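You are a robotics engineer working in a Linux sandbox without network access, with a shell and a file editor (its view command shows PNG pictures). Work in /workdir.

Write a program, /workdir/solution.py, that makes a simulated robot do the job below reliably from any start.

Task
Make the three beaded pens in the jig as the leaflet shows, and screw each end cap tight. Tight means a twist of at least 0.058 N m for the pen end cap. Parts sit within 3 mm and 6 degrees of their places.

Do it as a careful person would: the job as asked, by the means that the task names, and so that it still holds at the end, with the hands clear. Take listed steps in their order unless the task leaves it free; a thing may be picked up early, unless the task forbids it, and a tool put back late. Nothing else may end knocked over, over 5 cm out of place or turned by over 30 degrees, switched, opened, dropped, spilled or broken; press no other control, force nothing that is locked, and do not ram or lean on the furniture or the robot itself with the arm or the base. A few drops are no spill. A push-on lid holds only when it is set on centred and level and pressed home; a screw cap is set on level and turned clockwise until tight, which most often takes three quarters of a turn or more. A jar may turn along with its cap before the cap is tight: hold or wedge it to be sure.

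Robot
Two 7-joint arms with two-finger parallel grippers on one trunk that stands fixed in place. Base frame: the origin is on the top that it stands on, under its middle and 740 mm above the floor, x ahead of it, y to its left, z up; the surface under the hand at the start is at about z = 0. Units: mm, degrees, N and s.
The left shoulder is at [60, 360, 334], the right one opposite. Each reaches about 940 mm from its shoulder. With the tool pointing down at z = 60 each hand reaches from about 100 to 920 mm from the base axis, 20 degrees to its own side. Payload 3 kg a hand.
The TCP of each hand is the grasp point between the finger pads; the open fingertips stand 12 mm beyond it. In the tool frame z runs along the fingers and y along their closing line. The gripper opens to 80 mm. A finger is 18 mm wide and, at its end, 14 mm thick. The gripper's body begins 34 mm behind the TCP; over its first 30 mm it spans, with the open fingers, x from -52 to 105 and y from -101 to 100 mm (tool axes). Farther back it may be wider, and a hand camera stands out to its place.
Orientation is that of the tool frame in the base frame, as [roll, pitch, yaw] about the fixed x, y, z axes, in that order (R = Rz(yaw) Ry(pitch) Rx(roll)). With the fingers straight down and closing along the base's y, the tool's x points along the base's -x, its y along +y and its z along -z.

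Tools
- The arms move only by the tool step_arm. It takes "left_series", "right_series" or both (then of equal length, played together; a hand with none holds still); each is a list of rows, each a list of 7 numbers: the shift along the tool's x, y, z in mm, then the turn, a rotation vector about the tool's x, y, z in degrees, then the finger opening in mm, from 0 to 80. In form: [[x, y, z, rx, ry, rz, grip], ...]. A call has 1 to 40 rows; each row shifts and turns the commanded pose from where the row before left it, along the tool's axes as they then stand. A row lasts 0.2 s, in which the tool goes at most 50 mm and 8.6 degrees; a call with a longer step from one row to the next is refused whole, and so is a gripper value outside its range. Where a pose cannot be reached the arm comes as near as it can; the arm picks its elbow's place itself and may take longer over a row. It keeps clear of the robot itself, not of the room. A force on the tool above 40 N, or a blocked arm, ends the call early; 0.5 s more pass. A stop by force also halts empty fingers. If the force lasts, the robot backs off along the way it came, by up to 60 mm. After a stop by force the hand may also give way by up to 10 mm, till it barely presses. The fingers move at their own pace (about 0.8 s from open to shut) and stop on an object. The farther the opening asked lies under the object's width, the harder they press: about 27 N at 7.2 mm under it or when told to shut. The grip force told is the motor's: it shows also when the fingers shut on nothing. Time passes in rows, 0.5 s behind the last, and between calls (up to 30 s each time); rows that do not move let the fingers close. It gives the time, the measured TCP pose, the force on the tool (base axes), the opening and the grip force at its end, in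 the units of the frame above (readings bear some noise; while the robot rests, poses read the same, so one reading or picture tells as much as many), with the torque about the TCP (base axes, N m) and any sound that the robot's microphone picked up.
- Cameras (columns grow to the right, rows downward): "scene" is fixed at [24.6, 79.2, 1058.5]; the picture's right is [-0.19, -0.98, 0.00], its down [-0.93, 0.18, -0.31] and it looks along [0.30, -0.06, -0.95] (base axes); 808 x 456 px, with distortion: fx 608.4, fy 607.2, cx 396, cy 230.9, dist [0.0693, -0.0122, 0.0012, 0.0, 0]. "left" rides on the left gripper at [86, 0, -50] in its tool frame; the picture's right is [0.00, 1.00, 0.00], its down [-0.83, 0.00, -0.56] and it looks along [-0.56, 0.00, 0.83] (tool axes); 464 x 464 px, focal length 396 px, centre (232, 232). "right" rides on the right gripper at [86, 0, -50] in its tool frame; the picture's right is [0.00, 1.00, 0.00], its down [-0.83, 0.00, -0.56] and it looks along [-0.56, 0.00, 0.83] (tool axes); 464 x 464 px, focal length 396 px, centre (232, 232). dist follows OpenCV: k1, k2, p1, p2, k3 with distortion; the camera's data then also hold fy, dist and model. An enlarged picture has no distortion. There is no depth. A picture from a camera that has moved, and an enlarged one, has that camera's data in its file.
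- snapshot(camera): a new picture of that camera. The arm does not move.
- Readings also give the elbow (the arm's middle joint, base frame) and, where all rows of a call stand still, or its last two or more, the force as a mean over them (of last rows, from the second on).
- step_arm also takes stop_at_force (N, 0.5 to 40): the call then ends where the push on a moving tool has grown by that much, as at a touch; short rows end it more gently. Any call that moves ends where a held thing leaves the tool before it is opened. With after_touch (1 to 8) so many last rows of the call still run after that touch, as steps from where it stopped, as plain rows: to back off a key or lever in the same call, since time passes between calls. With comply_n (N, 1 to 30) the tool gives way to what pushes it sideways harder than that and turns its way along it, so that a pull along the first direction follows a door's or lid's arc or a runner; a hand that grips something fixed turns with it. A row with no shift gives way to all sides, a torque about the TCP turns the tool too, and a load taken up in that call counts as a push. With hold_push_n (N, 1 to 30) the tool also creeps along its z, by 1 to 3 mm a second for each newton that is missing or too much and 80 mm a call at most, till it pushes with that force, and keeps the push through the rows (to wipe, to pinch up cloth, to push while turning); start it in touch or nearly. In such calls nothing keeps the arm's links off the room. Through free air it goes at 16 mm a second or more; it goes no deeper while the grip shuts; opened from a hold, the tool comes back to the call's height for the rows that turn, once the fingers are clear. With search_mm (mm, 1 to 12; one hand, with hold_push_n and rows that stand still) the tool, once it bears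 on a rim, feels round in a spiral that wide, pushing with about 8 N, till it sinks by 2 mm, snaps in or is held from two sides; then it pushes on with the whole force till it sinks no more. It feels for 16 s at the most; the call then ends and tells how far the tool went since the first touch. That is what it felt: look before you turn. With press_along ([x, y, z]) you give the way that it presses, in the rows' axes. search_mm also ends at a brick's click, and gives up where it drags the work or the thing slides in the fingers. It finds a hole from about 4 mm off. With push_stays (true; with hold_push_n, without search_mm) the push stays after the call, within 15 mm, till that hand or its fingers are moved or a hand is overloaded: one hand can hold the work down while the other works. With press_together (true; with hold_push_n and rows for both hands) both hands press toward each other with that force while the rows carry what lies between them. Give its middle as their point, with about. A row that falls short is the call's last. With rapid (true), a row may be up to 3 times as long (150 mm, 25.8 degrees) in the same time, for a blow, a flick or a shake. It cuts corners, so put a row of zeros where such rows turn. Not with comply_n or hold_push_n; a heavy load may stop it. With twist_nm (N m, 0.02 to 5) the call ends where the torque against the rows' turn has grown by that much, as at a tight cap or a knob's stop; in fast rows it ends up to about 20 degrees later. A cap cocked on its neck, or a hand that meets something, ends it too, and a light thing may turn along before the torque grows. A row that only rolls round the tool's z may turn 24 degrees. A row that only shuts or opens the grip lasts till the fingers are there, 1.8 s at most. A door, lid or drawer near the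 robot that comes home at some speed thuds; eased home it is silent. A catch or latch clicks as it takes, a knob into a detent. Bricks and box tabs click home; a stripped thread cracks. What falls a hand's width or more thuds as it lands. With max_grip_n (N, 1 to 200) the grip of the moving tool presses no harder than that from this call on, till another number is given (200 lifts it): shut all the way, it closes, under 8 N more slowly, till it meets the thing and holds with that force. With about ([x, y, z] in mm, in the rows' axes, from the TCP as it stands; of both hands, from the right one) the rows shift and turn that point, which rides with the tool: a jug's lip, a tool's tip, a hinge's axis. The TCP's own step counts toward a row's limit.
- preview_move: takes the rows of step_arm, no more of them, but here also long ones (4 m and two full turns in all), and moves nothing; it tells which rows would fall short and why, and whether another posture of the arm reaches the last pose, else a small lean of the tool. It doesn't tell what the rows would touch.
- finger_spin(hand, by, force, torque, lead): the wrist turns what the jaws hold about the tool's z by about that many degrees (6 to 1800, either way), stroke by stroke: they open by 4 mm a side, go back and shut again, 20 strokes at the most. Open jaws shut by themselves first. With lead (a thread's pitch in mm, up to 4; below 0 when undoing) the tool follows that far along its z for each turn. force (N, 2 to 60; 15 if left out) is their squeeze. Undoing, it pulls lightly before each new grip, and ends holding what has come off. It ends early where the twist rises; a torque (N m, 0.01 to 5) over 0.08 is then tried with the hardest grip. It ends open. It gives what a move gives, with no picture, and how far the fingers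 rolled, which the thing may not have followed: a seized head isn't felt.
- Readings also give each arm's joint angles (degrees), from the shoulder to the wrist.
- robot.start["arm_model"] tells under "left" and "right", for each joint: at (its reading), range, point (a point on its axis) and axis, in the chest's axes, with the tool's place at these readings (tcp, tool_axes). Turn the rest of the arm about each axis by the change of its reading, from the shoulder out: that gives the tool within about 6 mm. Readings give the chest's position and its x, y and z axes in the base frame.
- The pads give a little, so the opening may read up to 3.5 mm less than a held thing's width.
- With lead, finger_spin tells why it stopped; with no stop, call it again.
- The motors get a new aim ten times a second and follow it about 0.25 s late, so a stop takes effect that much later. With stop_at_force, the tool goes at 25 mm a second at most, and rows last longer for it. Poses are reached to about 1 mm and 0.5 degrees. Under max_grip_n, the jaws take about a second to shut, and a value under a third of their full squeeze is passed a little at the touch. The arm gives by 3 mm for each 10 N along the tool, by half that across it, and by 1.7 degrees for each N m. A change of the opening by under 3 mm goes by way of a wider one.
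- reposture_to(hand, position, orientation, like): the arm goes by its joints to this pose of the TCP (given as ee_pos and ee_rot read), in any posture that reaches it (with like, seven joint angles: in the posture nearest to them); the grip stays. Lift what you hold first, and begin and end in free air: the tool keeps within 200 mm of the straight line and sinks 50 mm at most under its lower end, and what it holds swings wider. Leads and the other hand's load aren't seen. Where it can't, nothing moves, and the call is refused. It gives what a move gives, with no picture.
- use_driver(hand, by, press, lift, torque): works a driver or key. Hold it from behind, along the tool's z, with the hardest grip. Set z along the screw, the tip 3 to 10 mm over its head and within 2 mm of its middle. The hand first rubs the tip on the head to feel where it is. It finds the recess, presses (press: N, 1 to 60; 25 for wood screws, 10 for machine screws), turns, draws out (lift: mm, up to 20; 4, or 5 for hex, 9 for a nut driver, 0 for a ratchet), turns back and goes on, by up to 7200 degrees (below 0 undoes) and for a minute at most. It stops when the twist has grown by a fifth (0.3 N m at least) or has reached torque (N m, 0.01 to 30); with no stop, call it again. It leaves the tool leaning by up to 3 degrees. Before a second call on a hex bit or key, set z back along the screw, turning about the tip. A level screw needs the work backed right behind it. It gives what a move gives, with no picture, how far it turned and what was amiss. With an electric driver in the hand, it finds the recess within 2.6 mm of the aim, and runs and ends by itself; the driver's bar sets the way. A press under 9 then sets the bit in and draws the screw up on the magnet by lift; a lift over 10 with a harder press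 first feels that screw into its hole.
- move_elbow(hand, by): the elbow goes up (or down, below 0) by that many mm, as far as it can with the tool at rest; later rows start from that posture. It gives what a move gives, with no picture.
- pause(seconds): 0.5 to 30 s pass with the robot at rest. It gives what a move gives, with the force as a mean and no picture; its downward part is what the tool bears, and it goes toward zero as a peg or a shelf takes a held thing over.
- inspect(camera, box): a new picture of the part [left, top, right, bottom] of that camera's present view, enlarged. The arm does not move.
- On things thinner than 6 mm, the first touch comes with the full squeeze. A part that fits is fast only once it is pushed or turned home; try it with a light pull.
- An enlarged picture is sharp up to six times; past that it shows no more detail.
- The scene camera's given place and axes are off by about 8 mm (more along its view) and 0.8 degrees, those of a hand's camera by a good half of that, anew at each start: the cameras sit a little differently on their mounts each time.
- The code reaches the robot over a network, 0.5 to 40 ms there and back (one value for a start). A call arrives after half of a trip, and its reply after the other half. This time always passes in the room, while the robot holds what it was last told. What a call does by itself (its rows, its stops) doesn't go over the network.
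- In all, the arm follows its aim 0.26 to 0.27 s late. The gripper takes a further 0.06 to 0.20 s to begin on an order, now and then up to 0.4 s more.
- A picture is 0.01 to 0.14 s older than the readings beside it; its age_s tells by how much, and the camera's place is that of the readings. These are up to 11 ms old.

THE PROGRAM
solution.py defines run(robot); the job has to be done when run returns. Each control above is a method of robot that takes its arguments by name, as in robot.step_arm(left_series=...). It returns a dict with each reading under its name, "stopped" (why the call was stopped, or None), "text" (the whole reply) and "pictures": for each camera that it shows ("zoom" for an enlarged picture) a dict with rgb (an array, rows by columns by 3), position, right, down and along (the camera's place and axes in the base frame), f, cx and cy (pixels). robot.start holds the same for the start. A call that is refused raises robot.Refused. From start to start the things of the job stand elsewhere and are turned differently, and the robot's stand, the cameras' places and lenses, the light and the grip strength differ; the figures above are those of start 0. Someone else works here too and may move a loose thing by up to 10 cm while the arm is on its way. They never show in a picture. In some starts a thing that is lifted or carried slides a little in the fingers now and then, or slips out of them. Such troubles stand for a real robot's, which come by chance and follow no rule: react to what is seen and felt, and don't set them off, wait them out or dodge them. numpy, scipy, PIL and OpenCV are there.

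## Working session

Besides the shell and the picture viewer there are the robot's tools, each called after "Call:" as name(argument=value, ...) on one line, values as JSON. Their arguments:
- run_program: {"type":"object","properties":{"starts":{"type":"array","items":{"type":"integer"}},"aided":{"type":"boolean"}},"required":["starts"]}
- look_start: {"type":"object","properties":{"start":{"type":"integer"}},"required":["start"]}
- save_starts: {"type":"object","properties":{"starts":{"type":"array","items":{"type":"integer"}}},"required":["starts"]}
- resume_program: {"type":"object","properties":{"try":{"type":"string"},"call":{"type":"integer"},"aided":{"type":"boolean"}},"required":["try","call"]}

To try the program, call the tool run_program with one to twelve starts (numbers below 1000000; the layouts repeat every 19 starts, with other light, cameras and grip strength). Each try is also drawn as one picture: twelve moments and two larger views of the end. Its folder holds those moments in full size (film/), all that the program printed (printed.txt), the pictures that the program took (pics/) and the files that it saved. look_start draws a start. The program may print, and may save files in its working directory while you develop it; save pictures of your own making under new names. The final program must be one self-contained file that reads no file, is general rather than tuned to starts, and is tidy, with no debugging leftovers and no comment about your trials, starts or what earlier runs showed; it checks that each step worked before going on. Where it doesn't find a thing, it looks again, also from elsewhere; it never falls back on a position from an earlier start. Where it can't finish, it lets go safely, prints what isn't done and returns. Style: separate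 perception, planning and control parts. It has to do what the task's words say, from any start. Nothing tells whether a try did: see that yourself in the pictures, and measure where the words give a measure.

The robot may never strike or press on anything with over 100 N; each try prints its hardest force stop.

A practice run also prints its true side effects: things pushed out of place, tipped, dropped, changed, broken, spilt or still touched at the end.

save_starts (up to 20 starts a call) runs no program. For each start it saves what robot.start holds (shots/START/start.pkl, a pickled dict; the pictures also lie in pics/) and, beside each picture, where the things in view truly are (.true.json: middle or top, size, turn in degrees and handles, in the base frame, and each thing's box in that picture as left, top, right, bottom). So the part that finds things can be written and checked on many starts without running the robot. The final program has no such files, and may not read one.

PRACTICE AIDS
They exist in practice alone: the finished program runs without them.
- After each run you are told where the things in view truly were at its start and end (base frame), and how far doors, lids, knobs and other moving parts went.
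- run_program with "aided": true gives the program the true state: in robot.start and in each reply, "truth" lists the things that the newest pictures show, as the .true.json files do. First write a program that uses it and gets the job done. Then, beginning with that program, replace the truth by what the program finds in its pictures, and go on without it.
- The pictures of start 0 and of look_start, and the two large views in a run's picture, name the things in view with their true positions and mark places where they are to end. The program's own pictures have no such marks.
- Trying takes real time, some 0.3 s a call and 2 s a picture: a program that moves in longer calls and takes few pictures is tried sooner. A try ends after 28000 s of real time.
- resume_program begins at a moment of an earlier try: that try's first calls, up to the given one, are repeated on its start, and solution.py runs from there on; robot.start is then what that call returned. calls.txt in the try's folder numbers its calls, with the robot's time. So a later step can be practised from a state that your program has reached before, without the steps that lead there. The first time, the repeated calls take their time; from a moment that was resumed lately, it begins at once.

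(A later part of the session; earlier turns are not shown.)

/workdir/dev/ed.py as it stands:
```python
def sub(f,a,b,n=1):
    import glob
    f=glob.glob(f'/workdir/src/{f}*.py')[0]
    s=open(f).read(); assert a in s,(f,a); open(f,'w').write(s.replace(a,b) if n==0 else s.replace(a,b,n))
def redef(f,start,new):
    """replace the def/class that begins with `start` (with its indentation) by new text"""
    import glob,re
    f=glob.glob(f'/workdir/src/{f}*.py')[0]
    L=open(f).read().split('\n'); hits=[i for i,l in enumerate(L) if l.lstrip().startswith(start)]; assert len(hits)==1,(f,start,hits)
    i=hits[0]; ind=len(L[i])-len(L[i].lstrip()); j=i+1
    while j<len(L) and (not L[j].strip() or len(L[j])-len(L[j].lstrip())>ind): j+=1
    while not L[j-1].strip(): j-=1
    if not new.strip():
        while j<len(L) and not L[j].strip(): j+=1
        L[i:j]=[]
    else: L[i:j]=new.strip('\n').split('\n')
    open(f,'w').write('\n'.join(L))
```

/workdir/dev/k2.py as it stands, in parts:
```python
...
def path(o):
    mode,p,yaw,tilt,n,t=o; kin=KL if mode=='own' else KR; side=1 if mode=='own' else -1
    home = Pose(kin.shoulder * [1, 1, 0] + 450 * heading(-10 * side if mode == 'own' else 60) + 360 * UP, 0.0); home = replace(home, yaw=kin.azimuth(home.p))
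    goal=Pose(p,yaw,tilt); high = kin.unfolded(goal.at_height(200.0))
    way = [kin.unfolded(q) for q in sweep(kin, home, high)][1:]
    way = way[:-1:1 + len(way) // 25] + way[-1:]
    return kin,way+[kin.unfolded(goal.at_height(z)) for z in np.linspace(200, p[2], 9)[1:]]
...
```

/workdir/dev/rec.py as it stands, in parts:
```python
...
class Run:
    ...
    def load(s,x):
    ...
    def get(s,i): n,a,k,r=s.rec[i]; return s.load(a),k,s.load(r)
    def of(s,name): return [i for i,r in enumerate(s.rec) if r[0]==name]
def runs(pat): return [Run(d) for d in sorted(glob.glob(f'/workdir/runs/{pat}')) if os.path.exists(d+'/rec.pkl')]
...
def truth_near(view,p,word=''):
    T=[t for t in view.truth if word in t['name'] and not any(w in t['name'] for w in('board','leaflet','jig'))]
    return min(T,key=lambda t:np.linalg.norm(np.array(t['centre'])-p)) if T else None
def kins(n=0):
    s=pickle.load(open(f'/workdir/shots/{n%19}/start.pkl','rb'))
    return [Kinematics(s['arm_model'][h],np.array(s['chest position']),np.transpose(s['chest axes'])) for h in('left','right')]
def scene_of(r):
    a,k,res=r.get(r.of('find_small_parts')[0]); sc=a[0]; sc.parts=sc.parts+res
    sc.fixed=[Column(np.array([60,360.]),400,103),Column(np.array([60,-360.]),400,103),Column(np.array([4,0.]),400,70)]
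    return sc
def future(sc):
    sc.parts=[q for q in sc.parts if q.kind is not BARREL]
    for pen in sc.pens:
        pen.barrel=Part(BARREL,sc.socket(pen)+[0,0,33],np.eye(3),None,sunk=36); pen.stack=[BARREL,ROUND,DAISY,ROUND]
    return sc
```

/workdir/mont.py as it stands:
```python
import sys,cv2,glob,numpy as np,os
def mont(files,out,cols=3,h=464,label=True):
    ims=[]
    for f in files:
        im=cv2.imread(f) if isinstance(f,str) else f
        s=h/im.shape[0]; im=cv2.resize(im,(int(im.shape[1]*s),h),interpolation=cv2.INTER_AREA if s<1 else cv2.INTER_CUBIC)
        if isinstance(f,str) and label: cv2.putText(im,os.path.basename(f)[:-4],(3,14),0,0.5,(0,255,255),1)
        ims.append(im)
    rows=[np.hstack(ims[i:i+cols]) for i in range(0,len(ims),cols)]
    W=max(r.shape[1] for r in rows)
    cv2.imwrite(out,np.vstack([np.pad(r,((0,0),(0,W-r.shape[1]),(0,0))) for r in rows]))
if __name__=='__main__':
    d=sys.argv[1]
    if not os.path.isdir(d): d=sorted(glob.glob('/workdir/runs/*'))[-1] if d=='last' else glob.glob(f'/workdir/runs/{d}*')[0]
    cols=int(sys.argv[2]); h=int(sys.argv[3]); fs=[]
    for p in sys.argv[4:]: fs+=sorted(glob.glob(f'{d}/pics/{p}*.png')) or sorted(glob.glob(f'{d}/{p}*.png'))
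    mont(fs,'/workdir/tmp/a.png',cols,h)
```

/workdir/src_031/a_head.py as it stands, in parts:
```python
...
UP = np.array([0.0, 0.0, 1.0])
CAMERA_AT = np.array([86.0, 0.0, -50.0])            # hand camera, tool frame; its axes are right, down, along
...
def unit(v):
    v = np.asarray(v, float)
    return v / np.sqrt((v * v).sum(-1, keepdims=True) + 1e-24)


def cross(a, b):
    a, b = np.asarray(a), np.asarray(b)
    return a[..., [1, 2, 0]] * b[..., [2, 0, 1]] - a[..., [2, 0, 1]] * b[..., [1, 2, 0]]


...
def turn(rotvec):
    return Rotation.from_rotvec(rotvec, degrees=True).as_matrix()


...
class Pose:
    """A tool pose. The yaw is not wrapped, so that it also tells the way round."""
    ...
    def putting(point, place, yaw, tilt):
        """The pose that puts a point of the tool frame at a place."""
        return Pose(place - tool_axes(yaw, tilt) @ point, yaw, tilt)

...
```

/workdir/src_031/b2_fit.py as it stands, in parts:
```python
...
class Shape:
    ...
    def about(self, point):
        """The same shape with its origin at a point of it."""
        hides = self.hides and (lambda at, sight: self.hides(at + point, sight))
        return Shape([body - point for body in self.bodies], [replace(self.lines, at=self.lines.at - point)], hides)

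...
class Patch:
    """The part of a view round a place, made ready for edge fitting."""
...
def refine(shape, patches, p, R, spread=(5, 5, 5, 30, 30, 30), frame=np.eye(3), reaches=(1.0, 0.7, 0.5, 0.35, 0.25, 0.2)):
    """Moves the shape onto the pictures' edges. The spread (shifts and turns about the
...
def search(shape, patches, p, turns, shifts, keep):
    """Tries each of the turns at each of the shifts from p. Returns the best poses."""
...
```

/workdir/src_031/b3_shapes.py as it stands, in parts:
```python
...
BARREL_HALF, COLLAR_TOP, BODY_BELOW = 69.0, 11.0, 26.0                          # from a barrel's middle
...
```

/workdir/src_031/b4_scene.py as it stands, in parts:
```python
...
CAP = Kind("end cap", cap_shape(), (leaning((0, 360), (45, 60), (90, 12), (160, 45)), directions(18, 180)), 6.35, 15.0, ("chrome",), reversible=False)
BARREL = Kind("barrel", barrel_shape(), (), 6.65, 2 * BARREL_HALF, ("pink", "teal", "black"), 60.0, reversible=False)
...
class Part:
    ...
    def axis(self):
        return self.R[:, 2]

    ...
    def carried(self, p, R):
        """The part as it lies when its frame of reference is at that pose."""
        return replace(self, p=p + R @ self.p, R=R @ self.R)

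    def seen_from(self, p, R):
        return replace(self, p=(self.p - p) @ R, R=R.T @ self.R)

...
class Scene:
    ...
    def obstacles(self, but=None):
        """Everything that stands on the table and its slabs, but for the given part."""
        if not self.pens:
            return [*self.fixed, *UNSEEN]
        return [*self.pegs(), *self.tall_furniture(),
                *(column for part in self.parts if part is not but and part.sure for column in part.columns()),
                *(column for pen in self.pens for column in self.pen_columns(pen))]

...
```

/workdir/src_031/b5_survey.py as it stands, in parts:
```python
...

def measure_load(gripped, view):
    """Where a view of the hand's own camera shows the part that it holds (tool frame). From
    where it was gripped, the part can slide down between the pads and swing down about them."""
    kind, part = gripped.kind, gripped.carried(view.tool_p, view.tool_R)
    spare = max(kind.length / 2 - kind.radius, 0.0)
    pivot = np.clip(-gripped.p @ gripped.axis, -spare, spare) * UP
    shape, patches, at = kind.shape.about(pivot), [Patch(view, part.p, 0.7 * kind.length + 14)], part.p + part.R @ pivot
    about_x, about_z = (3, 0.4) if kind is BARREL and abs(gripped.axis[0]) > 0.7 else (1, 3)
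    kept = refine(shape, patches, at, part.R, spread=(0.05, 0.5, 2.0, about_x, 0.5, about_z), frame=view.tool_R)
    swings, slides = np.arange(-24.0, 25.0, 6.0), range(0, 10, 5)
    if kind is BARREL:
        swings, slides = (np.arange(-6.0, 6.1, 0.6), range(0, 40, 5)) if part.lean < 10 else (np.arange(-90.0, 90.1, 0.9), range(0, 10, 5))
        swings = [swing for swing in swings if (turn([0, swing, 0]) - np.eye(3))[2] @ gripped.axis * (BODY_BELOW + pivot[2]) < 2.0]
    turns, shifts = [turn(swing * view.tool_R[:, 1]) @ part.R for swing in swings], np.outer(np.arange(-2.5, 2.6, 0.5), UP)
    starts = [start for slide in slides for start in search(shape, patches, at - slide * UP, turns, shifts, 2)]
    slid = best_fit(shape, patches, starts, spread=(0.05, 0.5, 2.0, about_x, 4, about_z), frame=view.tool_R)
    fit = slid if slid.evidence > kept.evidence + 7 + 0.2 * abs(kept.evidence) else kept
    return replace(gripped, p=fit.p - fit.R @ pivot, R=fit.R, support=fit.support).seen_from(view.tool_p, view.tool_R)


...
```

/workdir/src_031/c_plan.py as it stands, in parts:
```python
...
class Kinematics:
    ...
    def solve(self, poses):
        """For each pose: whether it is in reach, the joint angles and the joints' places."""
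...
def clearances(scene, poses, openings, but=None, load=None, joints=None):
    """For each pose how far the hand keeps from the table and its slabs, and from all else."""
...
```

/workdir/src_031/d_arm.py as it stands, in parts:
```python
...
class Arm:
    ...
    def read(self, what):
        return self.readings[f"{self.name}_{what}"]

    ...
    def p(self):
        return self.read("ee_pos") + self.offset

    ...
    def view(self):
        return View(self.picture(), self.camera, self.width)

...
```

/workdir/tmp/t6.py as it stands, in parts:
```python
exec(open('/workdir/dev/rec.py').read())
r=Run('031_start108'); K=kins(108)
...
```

View /workdir/runs/031_start108/film.png

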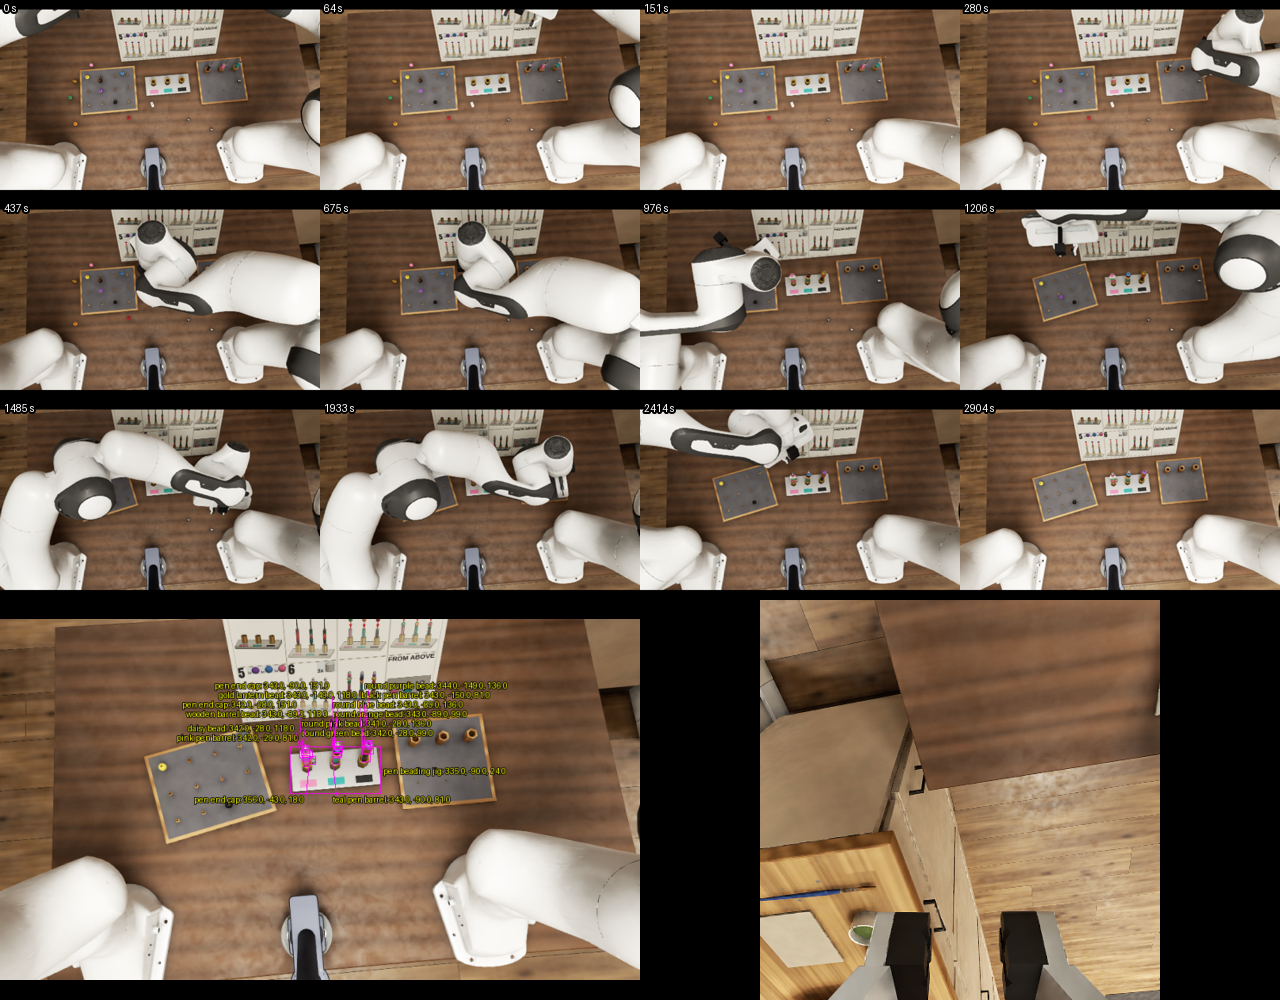

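```bash
cd /workdir && sed -n '/======== purple/,/======== chrome/p' runs/031_start108/log.txt | cut -c1-250; sed -n 221,245p runs/030_start89/log.txt | cut -c1-270; sed -n 288,305p runs/030_start89/log.txt | cut -c1-270
```

```text
 687  1119 fit ======== purple round bead -> black  real 1517 cpu 157
 691  1129   #136 measure_part 1.0s 2v round bead [329.6 195.6  20.4] lean 0.0 yaw -1.3 sup 0.80 hsv [279.45001220703125, 0.5199999809265137, 0.6800000071525574] <purple bead err [0.6 0.6 0.4] yaw -110 tilt 1>
 692  1136  approach -> left [329.6 195.6  23.4] yaw -30 tilt 0 cost 1.4 direct True at [0. 0. 3.] q [ 10   8  14 168 -28   4  21]
 698  1141   #137 measure_again 0.0s sup 0.73 moved [ 0.5 -0.4  0. ] tip [ 0.5 -0.4  0. ] <purple bead err [1.1 0.1 0.4] yaw -110 tilt 1>
 707  1152   burden 2.23
 708  1152   STOP left step_arm stopped in row 1 (left hand): the held thing left the tool; the commanded pose is now the measured one {} [329.3 196.1  30.6] F [0.4, 0.2, 0.0] q [ 21  14   1 166 -36   0  28]
 709  1154 recover SETBACK <run_path>.Setback: it sticks to its board
 715  1165   #138 measure_part 1.9s 2v None <purple bead err [25.6 -0.4  5.4] yaw 144 tilt 0>
 717  1171   #139 measure_part 3.0s 3v None <purple bead err [25.6 -0.4  5.4] yaw 144 tilt 0>
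 717  1171 look_round SEARCH [329.6 195.6  20.4]
 736  1194 refind REFIND 0
 749  1200  refind ->  [328.4 181.1  -0. ] lean 0.0 yaw 12.1 sup 0.80
 749  1200   #140 find_small_parts 3.9s rou0.62(305,197)
 754  1223   #141 measure_part 0.9s 2v round bead [304.6 196.5  15.5] lean 0.0 yaw -3.6 sup 0.71 hsv [276.67999267578125, 0.5299999713897705, 0.7099999785423279] <purple bead err [0.6 0.5 0.5] yaw 144 tilt 0>
 755  1229  approach -> right [304.6 196.5  21.7] yaw 60 tilt 0 cost 1.1 direct True at [0.  0.  6.2] q [ 22  50  47 110 -52  44  38]
 761  1233   #142 measure_again 0.0s sup 0.77 moved [ 0.  -0.1  0. ] tip [ 0.  -0.1  0. ] <purple bead err [0.6 0.4 0.5] yaw 144 tilt 0>
 773  1247   #143 measure_load 0.1s sup 0.67 at [0.9 0.5 6.4] axis [   0    1 -100] moved [-0.   0.5  0.1] <purple bead err [0.3 0.6 0.2] yaw 144 tilt 0>
 773  1247  pick -> width 15.5 of 16.5 F 19.8
 777  1255   #144 measure_barrel 0.6s 2v barrel [ 342.9 -149.6   81.1] lean 0.4 yaw 0.5 sup 0.75 tip [ 343.3 -149.6  150.1] <black barrel err [-0.1  0.4  0.1] yaw -36 tilt 0>
 778  1255   #145 measure_load 0.1s sup 0.72 at [0.9 0.5 6.4] axis [   0    1 -100] moved [-0.   0.5  0.1] <purple bead err [ 0.   0.7 -0.2] yaw -156 tilt 1>
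 780  1257   #146 measure_load 0.2s sup 0.71 at [0.9 0.5 6.4] axis [   0    1 -100] moved [-0.   0.5  0.1] <purple bead err [ 0.4  0.2 -0.2] yaw -156 tilt 1>
 780  1257 enter goal [ 343.2 -148.6  145. ] yaw 120 tilt 0 mouth [ 343.3 -149.6  150.1]
 788  1268  enter -> True [0.7 0.5 0.2] F [-0.3, 0.4, -1.0]
 792  1273   #147 measure_seat 0.1s round bead 1v  [ 343.6 -148.7  135.5] lean 0.1 yaw 54.4 sup 0.75 over -1.2 <purple bead err [-0.4  1.3 -0.5] yaw -156 tilt 0>
 792  1273 fit ======== chrome end cap -> pink  real 1674 cpu 180
 695  1200   NOWAY left [500.1 590.1 449.2] yaw 10 tilt -0 -> [ 195.6 -266.1   89.7] yaw -10 tilt 40 [-28 -12   0 115   0  77 -18]
 699  1214   #139 measure_part 2.2s 2v end cap [ 127.  -253.9    7.5] lean 0.0 yaw -1.5 sup 0.71 hsv [18.229999542236328, 0.3100000023841858, 0.5] <end cap err [ 1.   0.1 -0.5] yaw -171 tilt 0>
 699  1214   NOWAY left [ 188.2 -264.8   95.6] yaw -190 tilt -35 -> [ 127.2 -253.8   41.6] yaw -150 tilt -32 [  36   54   44   92   -4   63 -116]
 699  1214   NOWAY left [ 188.2 -264.8   95.6] yaw -190 tilt -35 -> [ 127.2 -253.7   41.6] yaw -135 tilt -32 [  36   54   44   92   -4   63 -116]
 699  1214   NOWAY left [ 188.2 -264.8   95.6] yaw -190 tilt -35 -> [ 128.1 -253.6   41.3] yaw 15 tilt 50 [  36   54   44   92   -4   63 -116]
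 701  1228   NOWAY right [ 500.4 -590.5  450.4] yaw -10 tilt -0 -> [ 126.7 -252.8   41.3] yaw 105 tilt 50 [-27 -12   0 114   0  78 -18]
 701  1228   NOWAY right [ 500.4 -590.5  450.4] yaw -10 tilt -0 -> [ 127.  -249.9   41.3] yaw 90 tilt 50 [-27 -12   0 114   0  78 -18]
 701  1228   NOWAY right [ 500.4 -590.5  450.4] yaw -10 tilt -0 -> [ 130.4 -251.9   41.3] yaw 30 tilt 50 [-27 -12   0 114   0  78 -18]
 702  1236  approach -> right [ 128.  -250.    16.3] yaw 75 tilt 50 cost 18.9 direct False at [-4.1 -0.   8.7] q [ -2  25  55 166 -37  60  21]
 705  1239   STOP right step_arm  {'right hand out of reach, approached as far as the arm can': "row 1 (row 1: the arm would meet the robot's body; short by 3.0 mm and 0.0 degrees)"} [ 127.6 -247.4   43.4] F [0.8, -1.0, -0.9] q [ -2  25  55 166 -37  60  21]
 708  1241   #140 measure_again 0.0s sup 0.71 moved [-0.1 -0.2  0. ] tip [-0.1 -0.2  0. ] <end cap err [ 0.9 -0.1 -0.5] yaw -171 tilt 0>
 714  1248   STOP right step_arm  {'right hand out of reach, approached as far as the arm can': "row 6 (row 6: the arm would meet the robot's body; short by 4.0 mm and 0.0 degrees)"} [ 127.5 -247.9   28.6] F [0.1, 0.5, 0.7] q [  2  29  49 164 -41  59  24]
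 714  1248 recover SETBACK <run_path>.Setback: the fingers met something
 718  1264   NOWAY left [500. 590. 450.] yaw 10 tilt 0 -> [ 196.6 -241.6   91.8] yaw 10 tilt 40 [-39 -12  11 114   2  78 -20]
 718  1264   NOWAY left [500. 590. 450.] yaw 10 tilt 0 -> [ 196.6 -266.2   91.8] yaw -10 tilt 40 [-39 -12  11 114   2  78 -20]
 722  1278   #141 measure_part 2.7s 2v end cap [ 126.8 -253.9    7.5] lean 0.0 yaw -0.3 sup 0.67 hsv [21.8799991607666, 0.33000001311302185, 0.5] <end cap err [ 0.8  0.1 -0.5] yaw -171 tilt 0>
 722  1278   NOWAY left [ 189.1 -264.9   97.6] yaw -190 tilt -35 -> [ 127.1 -253.7   41.6] yaw -150 tilt -32 [  32   57   49   92  -10   63 -113]
 722  1278   NOWAY left [ 189.1 -264.9   97.6] yaw -190 tilt -35 -> [ 127.1 -253.6   41.6] yaw -135 tilt -32 [  32   57   49   92  -10   63 -113]
 722  1278   NOWAY left [ 189.1 -264.9   97.6] yaw -190 tilt -35 -> [ 128.  -253.6   41.3] yaw 15 tilt 50 [  32   57   49   92  -10   63 -113]
 724  1292   NOWAY right [ 500.2 -590.3  450.6] yaw -10 tilt -0 -> [ 126.5 -252.8   41.3] yaw 105 tilt 50 [-28 -12   0 115   0  77 -18]
 724  1292   NOWAY right [ 500.2 -590.3  450.6] yaw -10 tilt -0 -> [ 126.8 -249.8   41.3] yaw 90 tilt 50 [-28 -12   0 115   0  77 -18]
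 724  1292   NOWAY right [ 500.2 -590.3  450.6] yaw -10 tilt -0 -> [ 130.3 -251.9   41.3] yaw 30 tilt 50 [-28 -12   0 115   0  77 -18]
 724  1292   NOWAY right [ 500.2 -590.3  450.6] yaw -10 tilt -0 -> [ 129.7 -251.    41.3] yaw 45 tilt 50 [-28 -12   0 115   0  77 -18]
 724  1292   NOWAY right [ 500.2 -590.3  450.6] yaw -10 tilt -0 -> [ 128.9 -250.4   41.3] yaw 60 tilt 50 [-28 -12   0 115   0  77 -18]
 724  1292   NOWAY left [500. 590. 450.] yaw 10 tilt 0 -> [ 127.1 -253.8   41.5] yaw -155 tilt -28 [-49 -13  20 114   4  78 -21]
 842  1583   NOWAY left [500. 590. 450.] yaw 10 tilt 0 -> [ 196.5 -266.1   91.8] yaw -10 tilt 40 [-56 -13  25 114   6  78 -23]
 846  1597   #155 measure_part 3.4s 2v end cap [ 126.8 -253.8    7.2] lean 0.0 yaw -3.4 sup 0.73 hsv [15.289999961853027, 0.3700000047683716, 0.5400000214576721] <end cap err [ 0.8  0.2 -0.8] yaw -171 tilt 0>
 846  1597   NOWAY left [ 189.  -264.9   97.6] yaw -190 tilt -35 -> [ 127.3 -253.5   41.6] yaw -150 tilt -32 [  29   60   53   91  -15   64 -110]
 846  1597   NOWAY left [ 189.  -264.9   97.6] yaw -190 tilt -35 -> [ 127.2 -253.4   41.6] yaw -135 tilt -32 [  29   60   53   91  -15   64 -110]
 847  1608  approach -> left [ 127.1 -253.3   16.6] yaw -120 tilt -32 cost 13.2 direct False at [4.6 0.  8.3] q [ 44  46  36 125   1  -5 -55]
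 853  1612   #156 measure_again 0.0s sup 0.68 moved [-0.2  0.   0. ] tip [-0.2  0.   0. ] <end cap err [ 0.6  0.2 -0.8] yaw -171 tilt 0>
 865  1626   #157 measure_load 0.2s sup 0.69 at [ 4.3 -0.2  7.9] axis [-53   0 -85] moved [ 0.  -0.2 -0.4] <end cap err [ 0.9 -0.3  0.1] yaw -170 tilt 0>
 865  1626  pick -> width 12.2 of 12.7 F 21.6
 867  1635   STOP left step_arm stopped in row 12 (left hand): the force on the tool changed by as much as was asked; the commanded pose now lies on the row's line, as far along as t {} [ 215.  -119.5   16.6] F [-0.1, 0.2, 0.4] q [ 28  47  42 144  19 -32 -56]
 869  1638  set_down -> [ 214.7 -119.    57.1] yaw -90 tilt -32
 873  1648   #158 measure_part 2.8s 2v end cap [ 214.9 -120.6    7.6] lean 0.0 yaw -4.6 sup 0.70 hsv [27.860000610351562, 0.18000000715255737, 0.6000000238418579] <end cap err [ 0.9 -0.6 -0.4] yaw -145 tilt 0>
 874  1655  approach -> left [ 214.9 -120.6   13.7] yaw -120 tilt 0 cost 0.4 direct True at [0.  0.  6.1] q [ 70  26   2 135  -2  19 -46]
 880  1660   #159 measure_again 0.0s sup 0.71 moved [ 0.1  0.5 -0. ] tip [ 0.1  0.5 -0. ] <end cap err [ 1.  -0.1 -0.4] yaw -145 tilt 0>
 892  1674   #160 measure_load 0.2s sup 0.63 at [ 0.  -0.2  6.1] axis [   0    0 -100] moved [-0.  -0.2  0.1] <end cap err [ 0.4 -0.2 -0.4] yaw -145 tilt 0>
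 892  1674  pick -> width 12.0 of 12.7 F 21.7
 896  1681   #161 measure_barrel 0.8s 2v barrel [343.7 -89.8  80.9] lean 0.2 yaw 5.2 sup 0.72 tip [343.5 -89.7 149.9] <teal barrel err [ 0.7  0.2 -0.1] yaw 29 tilt 0>
 897  1681   #162 measure_load 0.2s sup 0.51 at [ 0.  -0.2  6.1] axis [   0    0 -100] moved [-0.  -0.2  0.1] <end cap err [0.4 0.3 0.1] yaw -85 tilt 0>
 899  1684   #163 measure_load 0.2s sup 0.58 at [ 0.  -0.3  6.1] axis [   0    0 -100] moved [-0.  -0.3  0.1] <end cap err [-0.1  0.4 -0. ] yaw -85 tilt 0>
```

```bash
cd /workdir && sed -n '/======== purple/,/======== chrome/p' runs/030_start89/log.txt | cut -c1-220 | head -12; grep -h -c "sticks" runs/0*/printed.txt | sort | uniq -c; grep -l "sticks" runs/0*/printed.txt; cat > tmp/t8.py <<'EOF'
exec(open('/workdir/dev/rec.py').read())
r=Run('031_start108'); k=kins(108)[0]
sc=scene_of(r); future(sc); sc.parts=[q for q in sc.parts if q.kind is CAP]
q=min(sc.parts,key=lambda q:np.linalg.norm(q.p[:2]-[126,-254]))
obs=sc.obstacles(q)
for yaw in (-135,-130,-125,-120,-115,-110):
    pose=Pose.putting([4.6,0,8.2],q.p,yaw,-32); ok,a,j=k.solve([pose])
    res=[]
    for c in obs:
        s2=Scene([]); s2.obstacles=lambda but=None:[c]; s2.slabs=lambda:[]
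        a1=clearances(s2,[pose],19,None,None,None)[1][0]; a2=clearances(s2,[pose],19,None,None,j)[1][0]
        if a2<10: res.append((c.at[:2].round(),round(c.top),round(a1),round(a2)))
    print(yaw,ok,a.round(),j[0,3:6].round().tolist(),res)
EOF
python3 tmp/t8.py
```

```text
 650  1119 fit ======== purple round bead -> black  real 1565 cpu 167
 655  1138   #132 measure_part 0.8s 2v round bead [329.7 194.8  21. ] lean 0.0 yaw 3.1 sup 0.75 hsv [279.6700134277344, 0.5699999928474426, 0.6299999952316284] <purple bead err [ 0.7 -0.2  0. ] yaw -110 tilt 1>
 656  1144  approach -> left [329.7 194.8  24. ] yaw -30 tilt 0 cost 1.4 direct True at [0. 0. 3.] q [-63 -32 115 161  82  29 -55]
 662  1149   #133 measure_again 0.0s sup 0.73 moved [-0.8  0.2 -0. ] tip [-0.8  0.2 -0. ] <purple bead err [-0.  -0.1 -0. ] yaw -110 tilt 1>
 674  1163   #134 measure_load 0.2s sup 0.61 at [ 0.7 -0.3  3.6] axis [  -1    0 -100] moved [-0.  -0.3  0.3] <purple bead err [ 0.3 -0.6  0.2] yaw -104 tilt 4>
 674  1163  pick -> width 14.7 of 16.5 F 21.7
 678  1171   #135 measure_barrel 0.6s 2v barrel [ 343.2 -150.2   81. ] lean 0.0 yaw -1.6 sup 0.74 tip [ 343.2 -150.2  150. ] <black barrel err [ 0.2 -0.2 -0. ] yaw -29 tilt 0>
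 679  1171   #136 measure_load 0.1s sup 0.71 at [ 0.7 -0.3  3.5] axis [   0    0 -100] moved [-0.  -0.3  0.3] <purple bead err [ 0.1 -0.2  0.1] yaw -163 tilt 4>
 681  1174   #137 measure_load 0.1s sup 0.73 at [ 0.7 -0.3  3.5] axis [   0    0 -100] moved [-0.  -0.3  0.3] <purple bead err [-0.1  0.2  0. ] yaw -163 tilt 4>
 681  1174 enter goal [ 343.5 -150.9  145.5] yaw -90 tilt 0 mouth [ 343.2 -150.2  150. ]
 689  1185  enter -> True [ 0.5 -0.  -0.3] F [0.5, 0.4, 0.0]
 693  1190   #138 measure_seat 0.1s round bead 1v  [ 343.2 -151.   134.9] lean 0.4 yaw -57.9 sup 0.70 over -1.6 <purple bead err [ 0.2 -1.  -1.1] yaw -163 tilt 0>
    110 0
      2 1
runs/029_start84/printed.txt
runs/031_start108/printed.txt
-135 [ True] [[  64.   43.   21.  114.   61.   15. -116.]] [[154.0, 104.0, 515.0], [125.0, -142.0, 210.0], [125.0, -142.0, 210.0]] [(array([  60., -360.]), 400, 1, 1), (array([4., 0.]), 400, 25, 5), (array([ 176., -163.]), 14, 4, 4)]
-130 [ True] [[  60.   44.   26.  115.   61.    9. -113.]] [[165.0, 106.0, 511.0], [116.0, -140.0, 209.0], [116.0, -140.0, 209.0]] [(array([  60., -360.]), 400, 1, 1), (array([4., 0.]), 400, 25, 5), (array([ 176., -163.]), 14, -4, -4)]
-125 [ True] [[  56.   45.   31.  116.   61.    3. -110.]] [[178.0, 108.0, 505.0], [107.0, -137.0, 207.0], [107.0, -137.0, 207.0]] [(array([  60., -360.]), 400, 1, 1), (array([4., 0.]), 400, 25, 6), (array([ 176., -163.]), 14, -11, -11)]
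-120 [ True] [[  52.   48.   36.  117.   57.   -3. -105.]] [[192.0, 110.0, 497.0], [98.0, -132.0, 203.0], [98.0, -132.0, 203.0]] [(array([  60., -360.]), 400, 1, 1), (array([4., 0.]), 400, 25, 4), (array([ 176., -163.]), 14, -14, -14)]
-115 [ True] [[ 49.  50.  39. 119.  50.  -9. -96.]] [[204.0, 111.0, 489.0], [91.0, -122.0, 195.0], [91.0, -122.0, 195.0]] [(array([  60., -360.]), 400, 1, 1), (array([4., 0.]), 400, 25, 0), (array([ 176., -163.]), 14, -13, -13)]
-110 [ True] [[ 49.  50.  39. 121.  40. -14. -81.]] [[205.0, 111.0, 487.0], [87.0, -109.0, 184.0], [87.0, -109.0, 184.0]] [(array([  60., -360.]), 400, 1, 1), (array([4., 0.]), 400, 25, -7), (array([ 176., -163.]), 14, -7, -7)]
```

```bash
cd /workdir && grep -B8 -A14 "sticks" runs/029_start84/log.txt | cut -c1-220; grep -h "  burden" runs/0{28,29,30,31}*/log.txt | wc -l;  grep "  burden" runs/0{28,29,30,31}*/log.txt | awk '{print $1,$NF}' | sed 's/runs.//;s/.log.txt//' | tr '\n' ';'; grep -n "REFIND" runs/0{29,30,31}*/log.txt | cut -c1-100
```

```text
 281   452   #64 measure_barrel 0.4s 2v barrel [ 380.7 -214.4   77.8] lean 0.3 yaw 0.1 sup 0.62 tip [ 380.9 -214.7  146.8] <black barrel err [0.7 0.6 0.8] yaw -90 tilt 0>
 281   452   #65 measure_barrel 0.5s 3v barrel [273.7 -36.   77.3] lean 0.6 yaw -168.3 sup 0.14 tip [274.4 -35.8 146.3] <pink barrel err [-7.3 61.  -3.7] yaw -21 tilt 0>
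 281   452   #66 measure_barrel 0.5s 3v barrel [264.7  21.5  79.6] lean 1.0 yaw -162.0 sup 0.15 tip [264.3  20.3 148.6] <pink barrel err [-16.3 118.5  -1.4] yaw -21 tilt 0>
 281   452   #67 find_fallen 6.5s 3v teal barrel [355.7 -30.7   5.5] lean 89.5 yaw -14.6 sup 0.65<teal barrel err [-0.3  0.3 -0.5] yaw 165 tilt 90>
 289   486   #68 find_fallen 6.4s 3v teal barrel [356.  -31.6   5.6] lean 90.1 yaw -14.7 sup 0.65<teal barrel err [-0.  -0.6 -0.4] yaw 165 tilt 90>
 290   498  approach -> left [366.3   7.9  13.7] yaw -120 tilt 0 cost 6.9 direct True at [-41.  -0.   8.] q [ -5  31  47 139 -51  29 -36]
 296   503   #69 measure_again 0.0s sup 0.60 moved [0.2 0.4 0. ] tip [ 0.   0.4 -0.1] <teal barrel err [ 0.1 -0.3 -0.3] yaw 165 tilt 90>
 305   515   burden 0.86
 307   518 recover SETBACK <run_path>.Setback: it sticks to its board
 317   552   #70 find_fallen 6.4s 3v teal barrel [356.5 -29.5   5. ] lean 91.3 yaw -18.9 sup 0.60<teal barrel err [ 0.5 -1.5 -1. ] yaw 162 tilt 90>
 318   564  approach -> left [368.9  10.8  15.3] yaw -108 tilt -12 cost 7.0 direct True at [-38.4   0.   17.7] q [ -9  30  46 144 -41  14 -36]
 324   569   #71 measure_again 0.1s sup 0.63 moved [-0.  -0.4  0. ] tip [ 0.2 -0.5 -0.5] <teal barrel err [ 0.3 -0.8 -0. ] yaw 162 tilt 90>
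 331   579   #72 measure_load 0.7s sup 0.76 at [-38.6   0.1  19. ] axis [ 98   0 -21] moved [0.  0.1 0.4] <teal barrel err [-0.3 -1.   0.1] yaw 162 tilt 90>
 331   579  pick -> width 1.9 of 3.0 F 22.4
 335   587   #73 measure_socket 0.1s 2v  [273.1 -37.8  48.3] lean 0.0 yaw -172.4 sup 0.76 moved [ 0.1 -0.1  0.3]
 336   587   #74 measure_load 0.6s sup 0.62 at [-38.6  -0.   18.8] axis [ 98   0 -21] moved [ 0.  -0.   0.2] <teal barrel err [-0.1 -0.7  0.1] yaw 50 tilt 78>
 339   597   #75 measure_load 0.5s sup 0.41 at [-38.6  -1.8  18.7] axis [ 98   3 -21] moved [ 0.  -1.8  0.1] <teal barrel err [-0.7 -2.4  0.5] yaw -155 tilt 0>
 341   599   #76 measure_load 0.6s sup 0.45 at [-38.5  -1.3  18.9] axis [ 98   2 -22] moved [ 0.1 -1.3  0.2] <teal barrel err [ 0.1 -2.   0. ] yaw -154 tilt 0>
 341   599 enter goal [283.1 -39.6 122.7] yaw -20 tilt 78 mouth [273.1 -37.8  48.3]
 349   611   STOP left step_arm stopped in row 5 (left hand): the force on the tool changed by as much as was asked; the commanded pose now lies on the row's line, as far along as th {} [283.9 -40.7 142.8] F [-0.4, -1.2,
 358   624   STOP left step_arm stopped in row 10 (left hand): the force on the tool changed by as much as was asked; the commanded pose now lies on the row's line, as far along as t {} [287.  -40.4 128.2] F [-0.4, -2.4,
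 366   633   STOP left step_arm stopped in row 5 (left hand): the force on the tool changed by as much as was asked; the commanded pose now lies on the row's line, as far along as th {} [284.8 -36.9 159. ] F [-0.1, -0.4,
 370   638   STOP left step_arm stopped in row 5 (left hand): the force on the tool changed by as much as was asked; the commanded pose now lies on the row's line, as far along as th {} [283.1 -37.3 158.9] F [-0.2, 0.2, 
43
028_start67: 0.44;028_start68: 0.48;028_start70: 0.36;028_start71: -0.38;028_start74: 0.36;029_start75: 0.46;029_start77: 0.38;029_start77: 0.52;029_start77: 0.40;029_start80: 0.39;029_start80: 0.46;029_start80: 0.42;029_start82: 0.37;029_start82: 0.37;029_start84: 0.86;030_start85: 0.47;030_start86: 0.42;030_start87: 0.50;030_start88: 0.50;030_start88: 0.38;030_start91: 0.43;030_start91: 0.37;030_start91: 0.38;030_start93: 0.36;030_start93: 0.45;030_start93: -0.40;030_start94: -0.65;030_start94: -0.38;031_start100: 0.42;031_start100: 0.49;031_start101: 0.53;031_start101: 0.41;031_start105: -0.36;031_start108: 0.50;031_start108: -0.40;031_start108: 2.23;031_start111: 0.36;031_start111: -0.38;031_start111: 0.45;031_start111: -0.40;031_start112: 0.36;031_start96: 0.42;031_start98: 0.45;runs/029_start79/log.txt:16:  89   124 refind REFIND 2
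runs/030_start88/log.txt:219: 597   996 refind REFIND 2
runs/030_start88/log.txt:269: 598  1011 refind REFIND 2
runs/031_start108/log.txt:229: 736  1194 refind REFIND 0
```

```bash
cd /workdir && cat > tmp/e32.py <<'EOF'
import sys; sys.path.insert(0,'/workdir/dev')
from ed import *
redef('b5','def measure_load(','''
def slides_of(gripped, view):
    """How a held part may have moved between the pads: its swings about them, the places to
    look round, the shifts from these, and how freely it may be fitted along the tool's x."""
    if gripped.kind is not BARREL:
        sight = unit((gripped.p - CAMERA_AT) * [1, 0, 1]) @ view.tool_R.T
        across = cross(sight, view.tool_R[:, 1])
        return np.arange(-24.0, 25.0, 6.0), np.outer(range(-8, 9, 4), sight), np.outer(np.arange(-10.0, 10.1, 0.5), across), 3.0
    upright = gripped.carried(view.tool_p, view.tool_R).lean < 10
    swings, drops = (np.arange(-6.0, 6.1, 0.6), range(0, 40, 5)) if upright else (np.arange(-90.0, 90.1, 0.9), range(0, 10, 5))
    return swings, -np.outer(drops, UP), np.outer(np.arange(-2.5, 2.6, 0.5), UP), 0.05


def measure_load(gripped, view):
    """Where a view of the hand's own camera shows the part that it holds (tool frame): where
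    it was gripped, unless it clearly has slid between the pads or swung about them."""
    kind, part = gripped.kind, gripped.carried(view.tool_p, view.tool_R)
    spare = max(kind.length / 2 - kind.radius, 0.0)
    pivot = np.clip(-gripped.p @ gripped.axis, -spare, spare) * UP
    shape, patches, at = kind.shape.about(pivot), [Patch(view, part.p, 0.7 * kind.length + 14)], part.p + part.R @ pivot
    about_x, about_z = (3, 0.4) if kind is BARREL and abs(gripped.axis[0]) > 0.7 else (1, 3)
    kept = refine(shape, patches, at, part.R, spread=(0.05, 0.5, 2.0, about_x, 0.5, about_z), frame=view.tool_R)
    swings, slides, shifts, along_x = slides_of(gripped, view)
    if kind is BARREL:      # its heavy body does not swing up
        swings = [swing for swing in swings if (turn([0, swing, 0]) - np.eye(3))[2] @ gripped.axis * (BODY_BELOW + pivot[2]) < 2.0]
    turns = [turn(swing * view.tool_R[:, 1]) @ part.R for swing in swings]
    starts = [start for slide in slides for start in search(shape, patches, at + slide, turns, shifts, 2)]
    slid = best_fit(shape, patches, starts, spread=(along_x, 0.5, 2.0, about_x, 4, about_z), frame=view.tool_R)
    fit = slid if slid.evidence > kept.evidence + 7 + 0.2 * abs(kept.evidence) else kept
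    return replace(gripped, p=fit.p - fit.R @ pivot, R=fit.R, support=fit.support).seen_from(view.tool_p, view.tool_R)
''')
EOF
python3 tmp/e32.py; cat > tmp/t9.py <<'EOF'
exec(open('/workdir/dev/rec.py').read())
part=int(sys.argv[1]); R=(runs('029_start*')+runs('030_start*')+runs('031_start*'))[part::2]; out=[]
_bf=best_fit; _rf=refine; last={}
def best_fit(*a,**k):
    r=_bf(*a,**k); last['slid']=r; return r
for r in R:
    for i in r.of('measure_load'):
        if r.rec[i][1][0]['part']=='barrel': continue
        (g,v),k,old=r.get(i); res=measure_load(g,v); w=res.carried(v.tool_p,v.tool_R); t=truth_near(v,w.p)
        if not t: continue
        tt=(np.array(t['centre'])-v.tool_p)@v.tool_R; s=last['slid']; part_=g.carried(v.tool_p,v.tool_R)
        kept=_rf(g.kind.shape,[Patch(v,part_.p,0.7*g.kind.length+14)],part_.p,part_.R,spread=(0.05,0.5,2,1,0.5,3),frame=v.tool_R)
        out.append((r.dir[-12:],i,g.kind.name,g.p,tt,res.p,res.support,(s.p-v.tool_p)@v.tool_R,s.evidence,kept.evidence,kept.support,(kept.p-v.tool_p)@v.tool_R))
pickle.dump(out,open(f'/workdir/tmp/ml{part}.pkl','wb'))
EOF
time (python3 tmp/t9.py 0 & python3 tmp/t9.py 1; wait); cat > tmp/t10.py <<'EOF'
import pickle,numpy as np
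np.set_printoptions(precision=1,suppress=True)
O=sum((pickle.load(open(f'/workdir/tmp/ml{p}.pkl','rb')) for p in (0,1)),[])
print(len(O))
for n,i,k,g,t,e,sup,s,es,ek,sk,kp in O:
    if np.linalg.norm(e-g)>2.0 or np.linalg.norm(t-g)>2.8: print(n,i,k,'true',t-g,'est',e-g,'err',e-t,'sup %.2f'%sup,'ev %.0f %.0f'%(es,ek))
for kind in sorted({o[2] for o in O}):
    E=np.array([o[7]-o[4] for o in O if o[2]==kind]); F=np.array([o[5]-o[4] for o in O if o[2]==kind]); S=np.array([o[6] for o in O if o[2]==kind])
    print(kind,len(E),'free fit mean',E.mean(0),'sd',E.std(0),'| result mean',F.mean(0),F.std(0),'support pct',np.percentile(S,[0,1,5,50]).round(2).tolist())
EOF
python3 tmp/t10.py
```

```text
809
/030_start87 88 daisy bead true [ 0.3  0.6 -0.1] est [ 1.6 -0.  -1.5] err [ 1.4 -0.6 -1.4] sup 0.77 ev 48 34
/030_start89 87 daisy bead true [ 0.2  0.8 -0.3] est [ 1.9 -0.1 -1.5] err [ 1.7 -0.8 -1.2] sup 0.87 ev 25 13
/030_start89 89 daisy bead true [-0.3  0.7 -0.1] est [ 1.7 -0.  -1.3] err [ 1.9 -0.7 -1.2] sup 0.87 ev 25 12
/030_start89 90 daisy bead true [ 0.1 -0.1  0.1] est [ 1.7 -0.  -1.3] err [ 1.6  0.  -1.5] sup 0.89 ev 26 14
031_start100 87 daisy bead true [ 1.  -0.3 -0.1] est [ 3.4  0.1 -3.1] err [ 2.5  0.4 -3. ] sup 0.66 ev 30 15
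031_start108 178 end cap true [5.5 0.1 1.8] est [5.5 0.1 1.1] err [-0.1 -0.  -0.7] sup 0.54 ev 10 -11
031_start108 179 end cap true [ 5.3 -1.  -3.3] est [ 5.3 -0.1 -3.5] err [ 0.   0.9 -0.2] sup 0.60 ev 12 -0
/030_start86 65 round bead true [-0.7 -0.   7.3] est [-1.6 -0.1  7.9] err [-0.9 -0.1  0.6] sup 0.62 ev 13 -6
/030_start86 67 round bead true [-1.1 -0.   7. ] est [-0.9 -0.1  7.3] err [ 0.3 -0.1  0.3] sup 0.67 ev 15 -13
/030_start86 68 round bead true [-1.9  0.3  7.6] est [-0.3 -0.2  6.9] err [ 1.6 -0.4 -0.7] sup 0.67 ev 16 -12
/030_start86 69 round bead true [-1.3  0.6  8.3] est [-0.9 -0.2  7.3] err [ 0.4 -0.7 -0.9] sup 0.69 ev 16 -12
/030_start86 70 round bead true [-1.   0.2  7.9] est [-0.8 -0.2  7.2] err [ 0.2 -0.3 -0.7] sup 0.57 ev 10 -12
/030_start86 72 round bead true [-0.5  0.1  7.7] est [-0.5 -0.1  7. ] err [ 0.  -0.2 -0.7] sup 0.69 ev 16 -13
/030_start86 73 round bead true [-1.3  0.3  7.7] est [-1.2 -0.1  7.5] err [ 0.  -0.5 -0.2] sup 0.67 ev 16 -12
/030_start86 74 round bead true [-1.2  0.6  7.5] est [-0.1 -0.1  6.7] err [ 1.1 -0.7 -0.8] sup 0.60 ev 12 -13
/030_start86 75 round bead true [-1.3  0.2  7.7] est [-0.  -0.2  6.7] err [ 1.3 -0.3 -1. ] sup 0.66 ev 15 -10
/030_start90 88 daisy bead true [ 0.1  0.5 -0.4] est [ 3.   0.1 -3.2] err [ 2.9 -0.4 -2.7] sup 0.69 ev 26 12
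/030_start90 90 daisy bead true [-0.3  0.5 -0.6] est [ 1.8  0.  -2.4] err [ 2.2 -0.5 -1.8] sup 0.68 ev 24 9
/030_start90 91 daisy bead true [-1.  -0.4  0. ] est [ 3.   0.2 -0.8] err [ 4.1  0.5 -0.8] sup 0.72 ev 32 20
031_start101 87 daisy bead true [-0.2  0.7 -0.5] est [ 2.9 -0.  -2.7] err [ 3.1 -0.7 -2.3] sup 0.80 ev 24 12
031_start101 88 daisy bead true [ 1.  -0.1 -0.7] est [ 2.8 -0.1 -2.6] err [ 1.9 -0.  -2. ] sup 0.81 ev 24 13
031_start107 64 round bead true [-2.3 -0.1  0.6] est [-2.2  0.2  1.1] err [0.  0.3 0.4] sup 0.66 ev 16 8
031_start107 86 daisy bead true [-1.8 -0.4 -0.7] est [ 0.8  0.2 -2.1] err [ 2.6  0.6 -1.4] sup 0.65 ev 24 -1
031_start107 87 daisy bead true [-2.7 -0.1 -0.8] est [-0.5  0.2 -1.8] err [ 2.2  0.2 -1. ] sup 0.69 ev 27 -4
031_start107 122 round bead true [-2.5  0.2 -0.5] est [-1.9  0.1 -0.9] err [ 0.6 -0.1 -0.3] sup 0.72 ev 22 12
031_start107 124 round bead true [-1.9 -0.2 -0.5] est [-2.5  0.  -0.4] err [-0.6  0.2  0.2] sup 0.67 ev 19 -13
031_start107 125 round bead true [-2.9 -0.3 -0.4] est [-2.6  0.1 -0.3] err [0.3 0.4 0.1] sup 0.70 ev 21 0
031_start111 91 daisy bead true [ 0.2 -0.  -0.4] est [ 2.1 -0.1 -1.9] err [ 2.  -0.  -1.5] sup 0.78 ev 21 10
031_start111 92 daisy bead true [-0.3 -0.7  0.1] est [ 1.9 -0.  -1.3] err [ 2.2  0.7 -1.4] sup 0.83 ev 25 13
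daisy bead 68 free fit mean [ 1.5  0.  -1.2] sd [1.6 0.6 1.5] | result mean [ 0.7  0.  -0.4] [1.  0.6 0.8] support pct [0.5, 0.51, 0.53, 0.67]
end cap 201 free fit mean [ 0.2  0.1 -1.2] sd [1.3 0.5 0.8] | result mean [ 0.1  0.1 -0. ] [0.6 0.5 0.4] support pct [0.47, 0.5, 0.54, 0.63]
lantern bead 66 free fit mean [-0.5 -0.1 -0.1] sd [1.  0.5 0.7] | result mean [ 0.1 -0.1 -0. ] [0.7 0.5 0.4] support pct [0.54, 0.55, 0.59, 0.67]
round bead 407 free fit mean [-0.4 -0.   0.3] sd [0.8 0.5 0.5] | result mean [ 0.1 -0.  -0. ] [0.7 0.5 0.4] support pct [0.5, 0.56, 0.6, 0.71]
wooden bead 67 free fit mean [-1.1 -0.  -1.2] sd [1.5 0.5 1.1] | result mean [ 0.1 -0.  -0. ] [0.6 0.5 0.5] support pct [0.57, 0.59, 0.66, 0.83]
real	2m31.486s
user	4m31.290s
sys	0m19.987s
```

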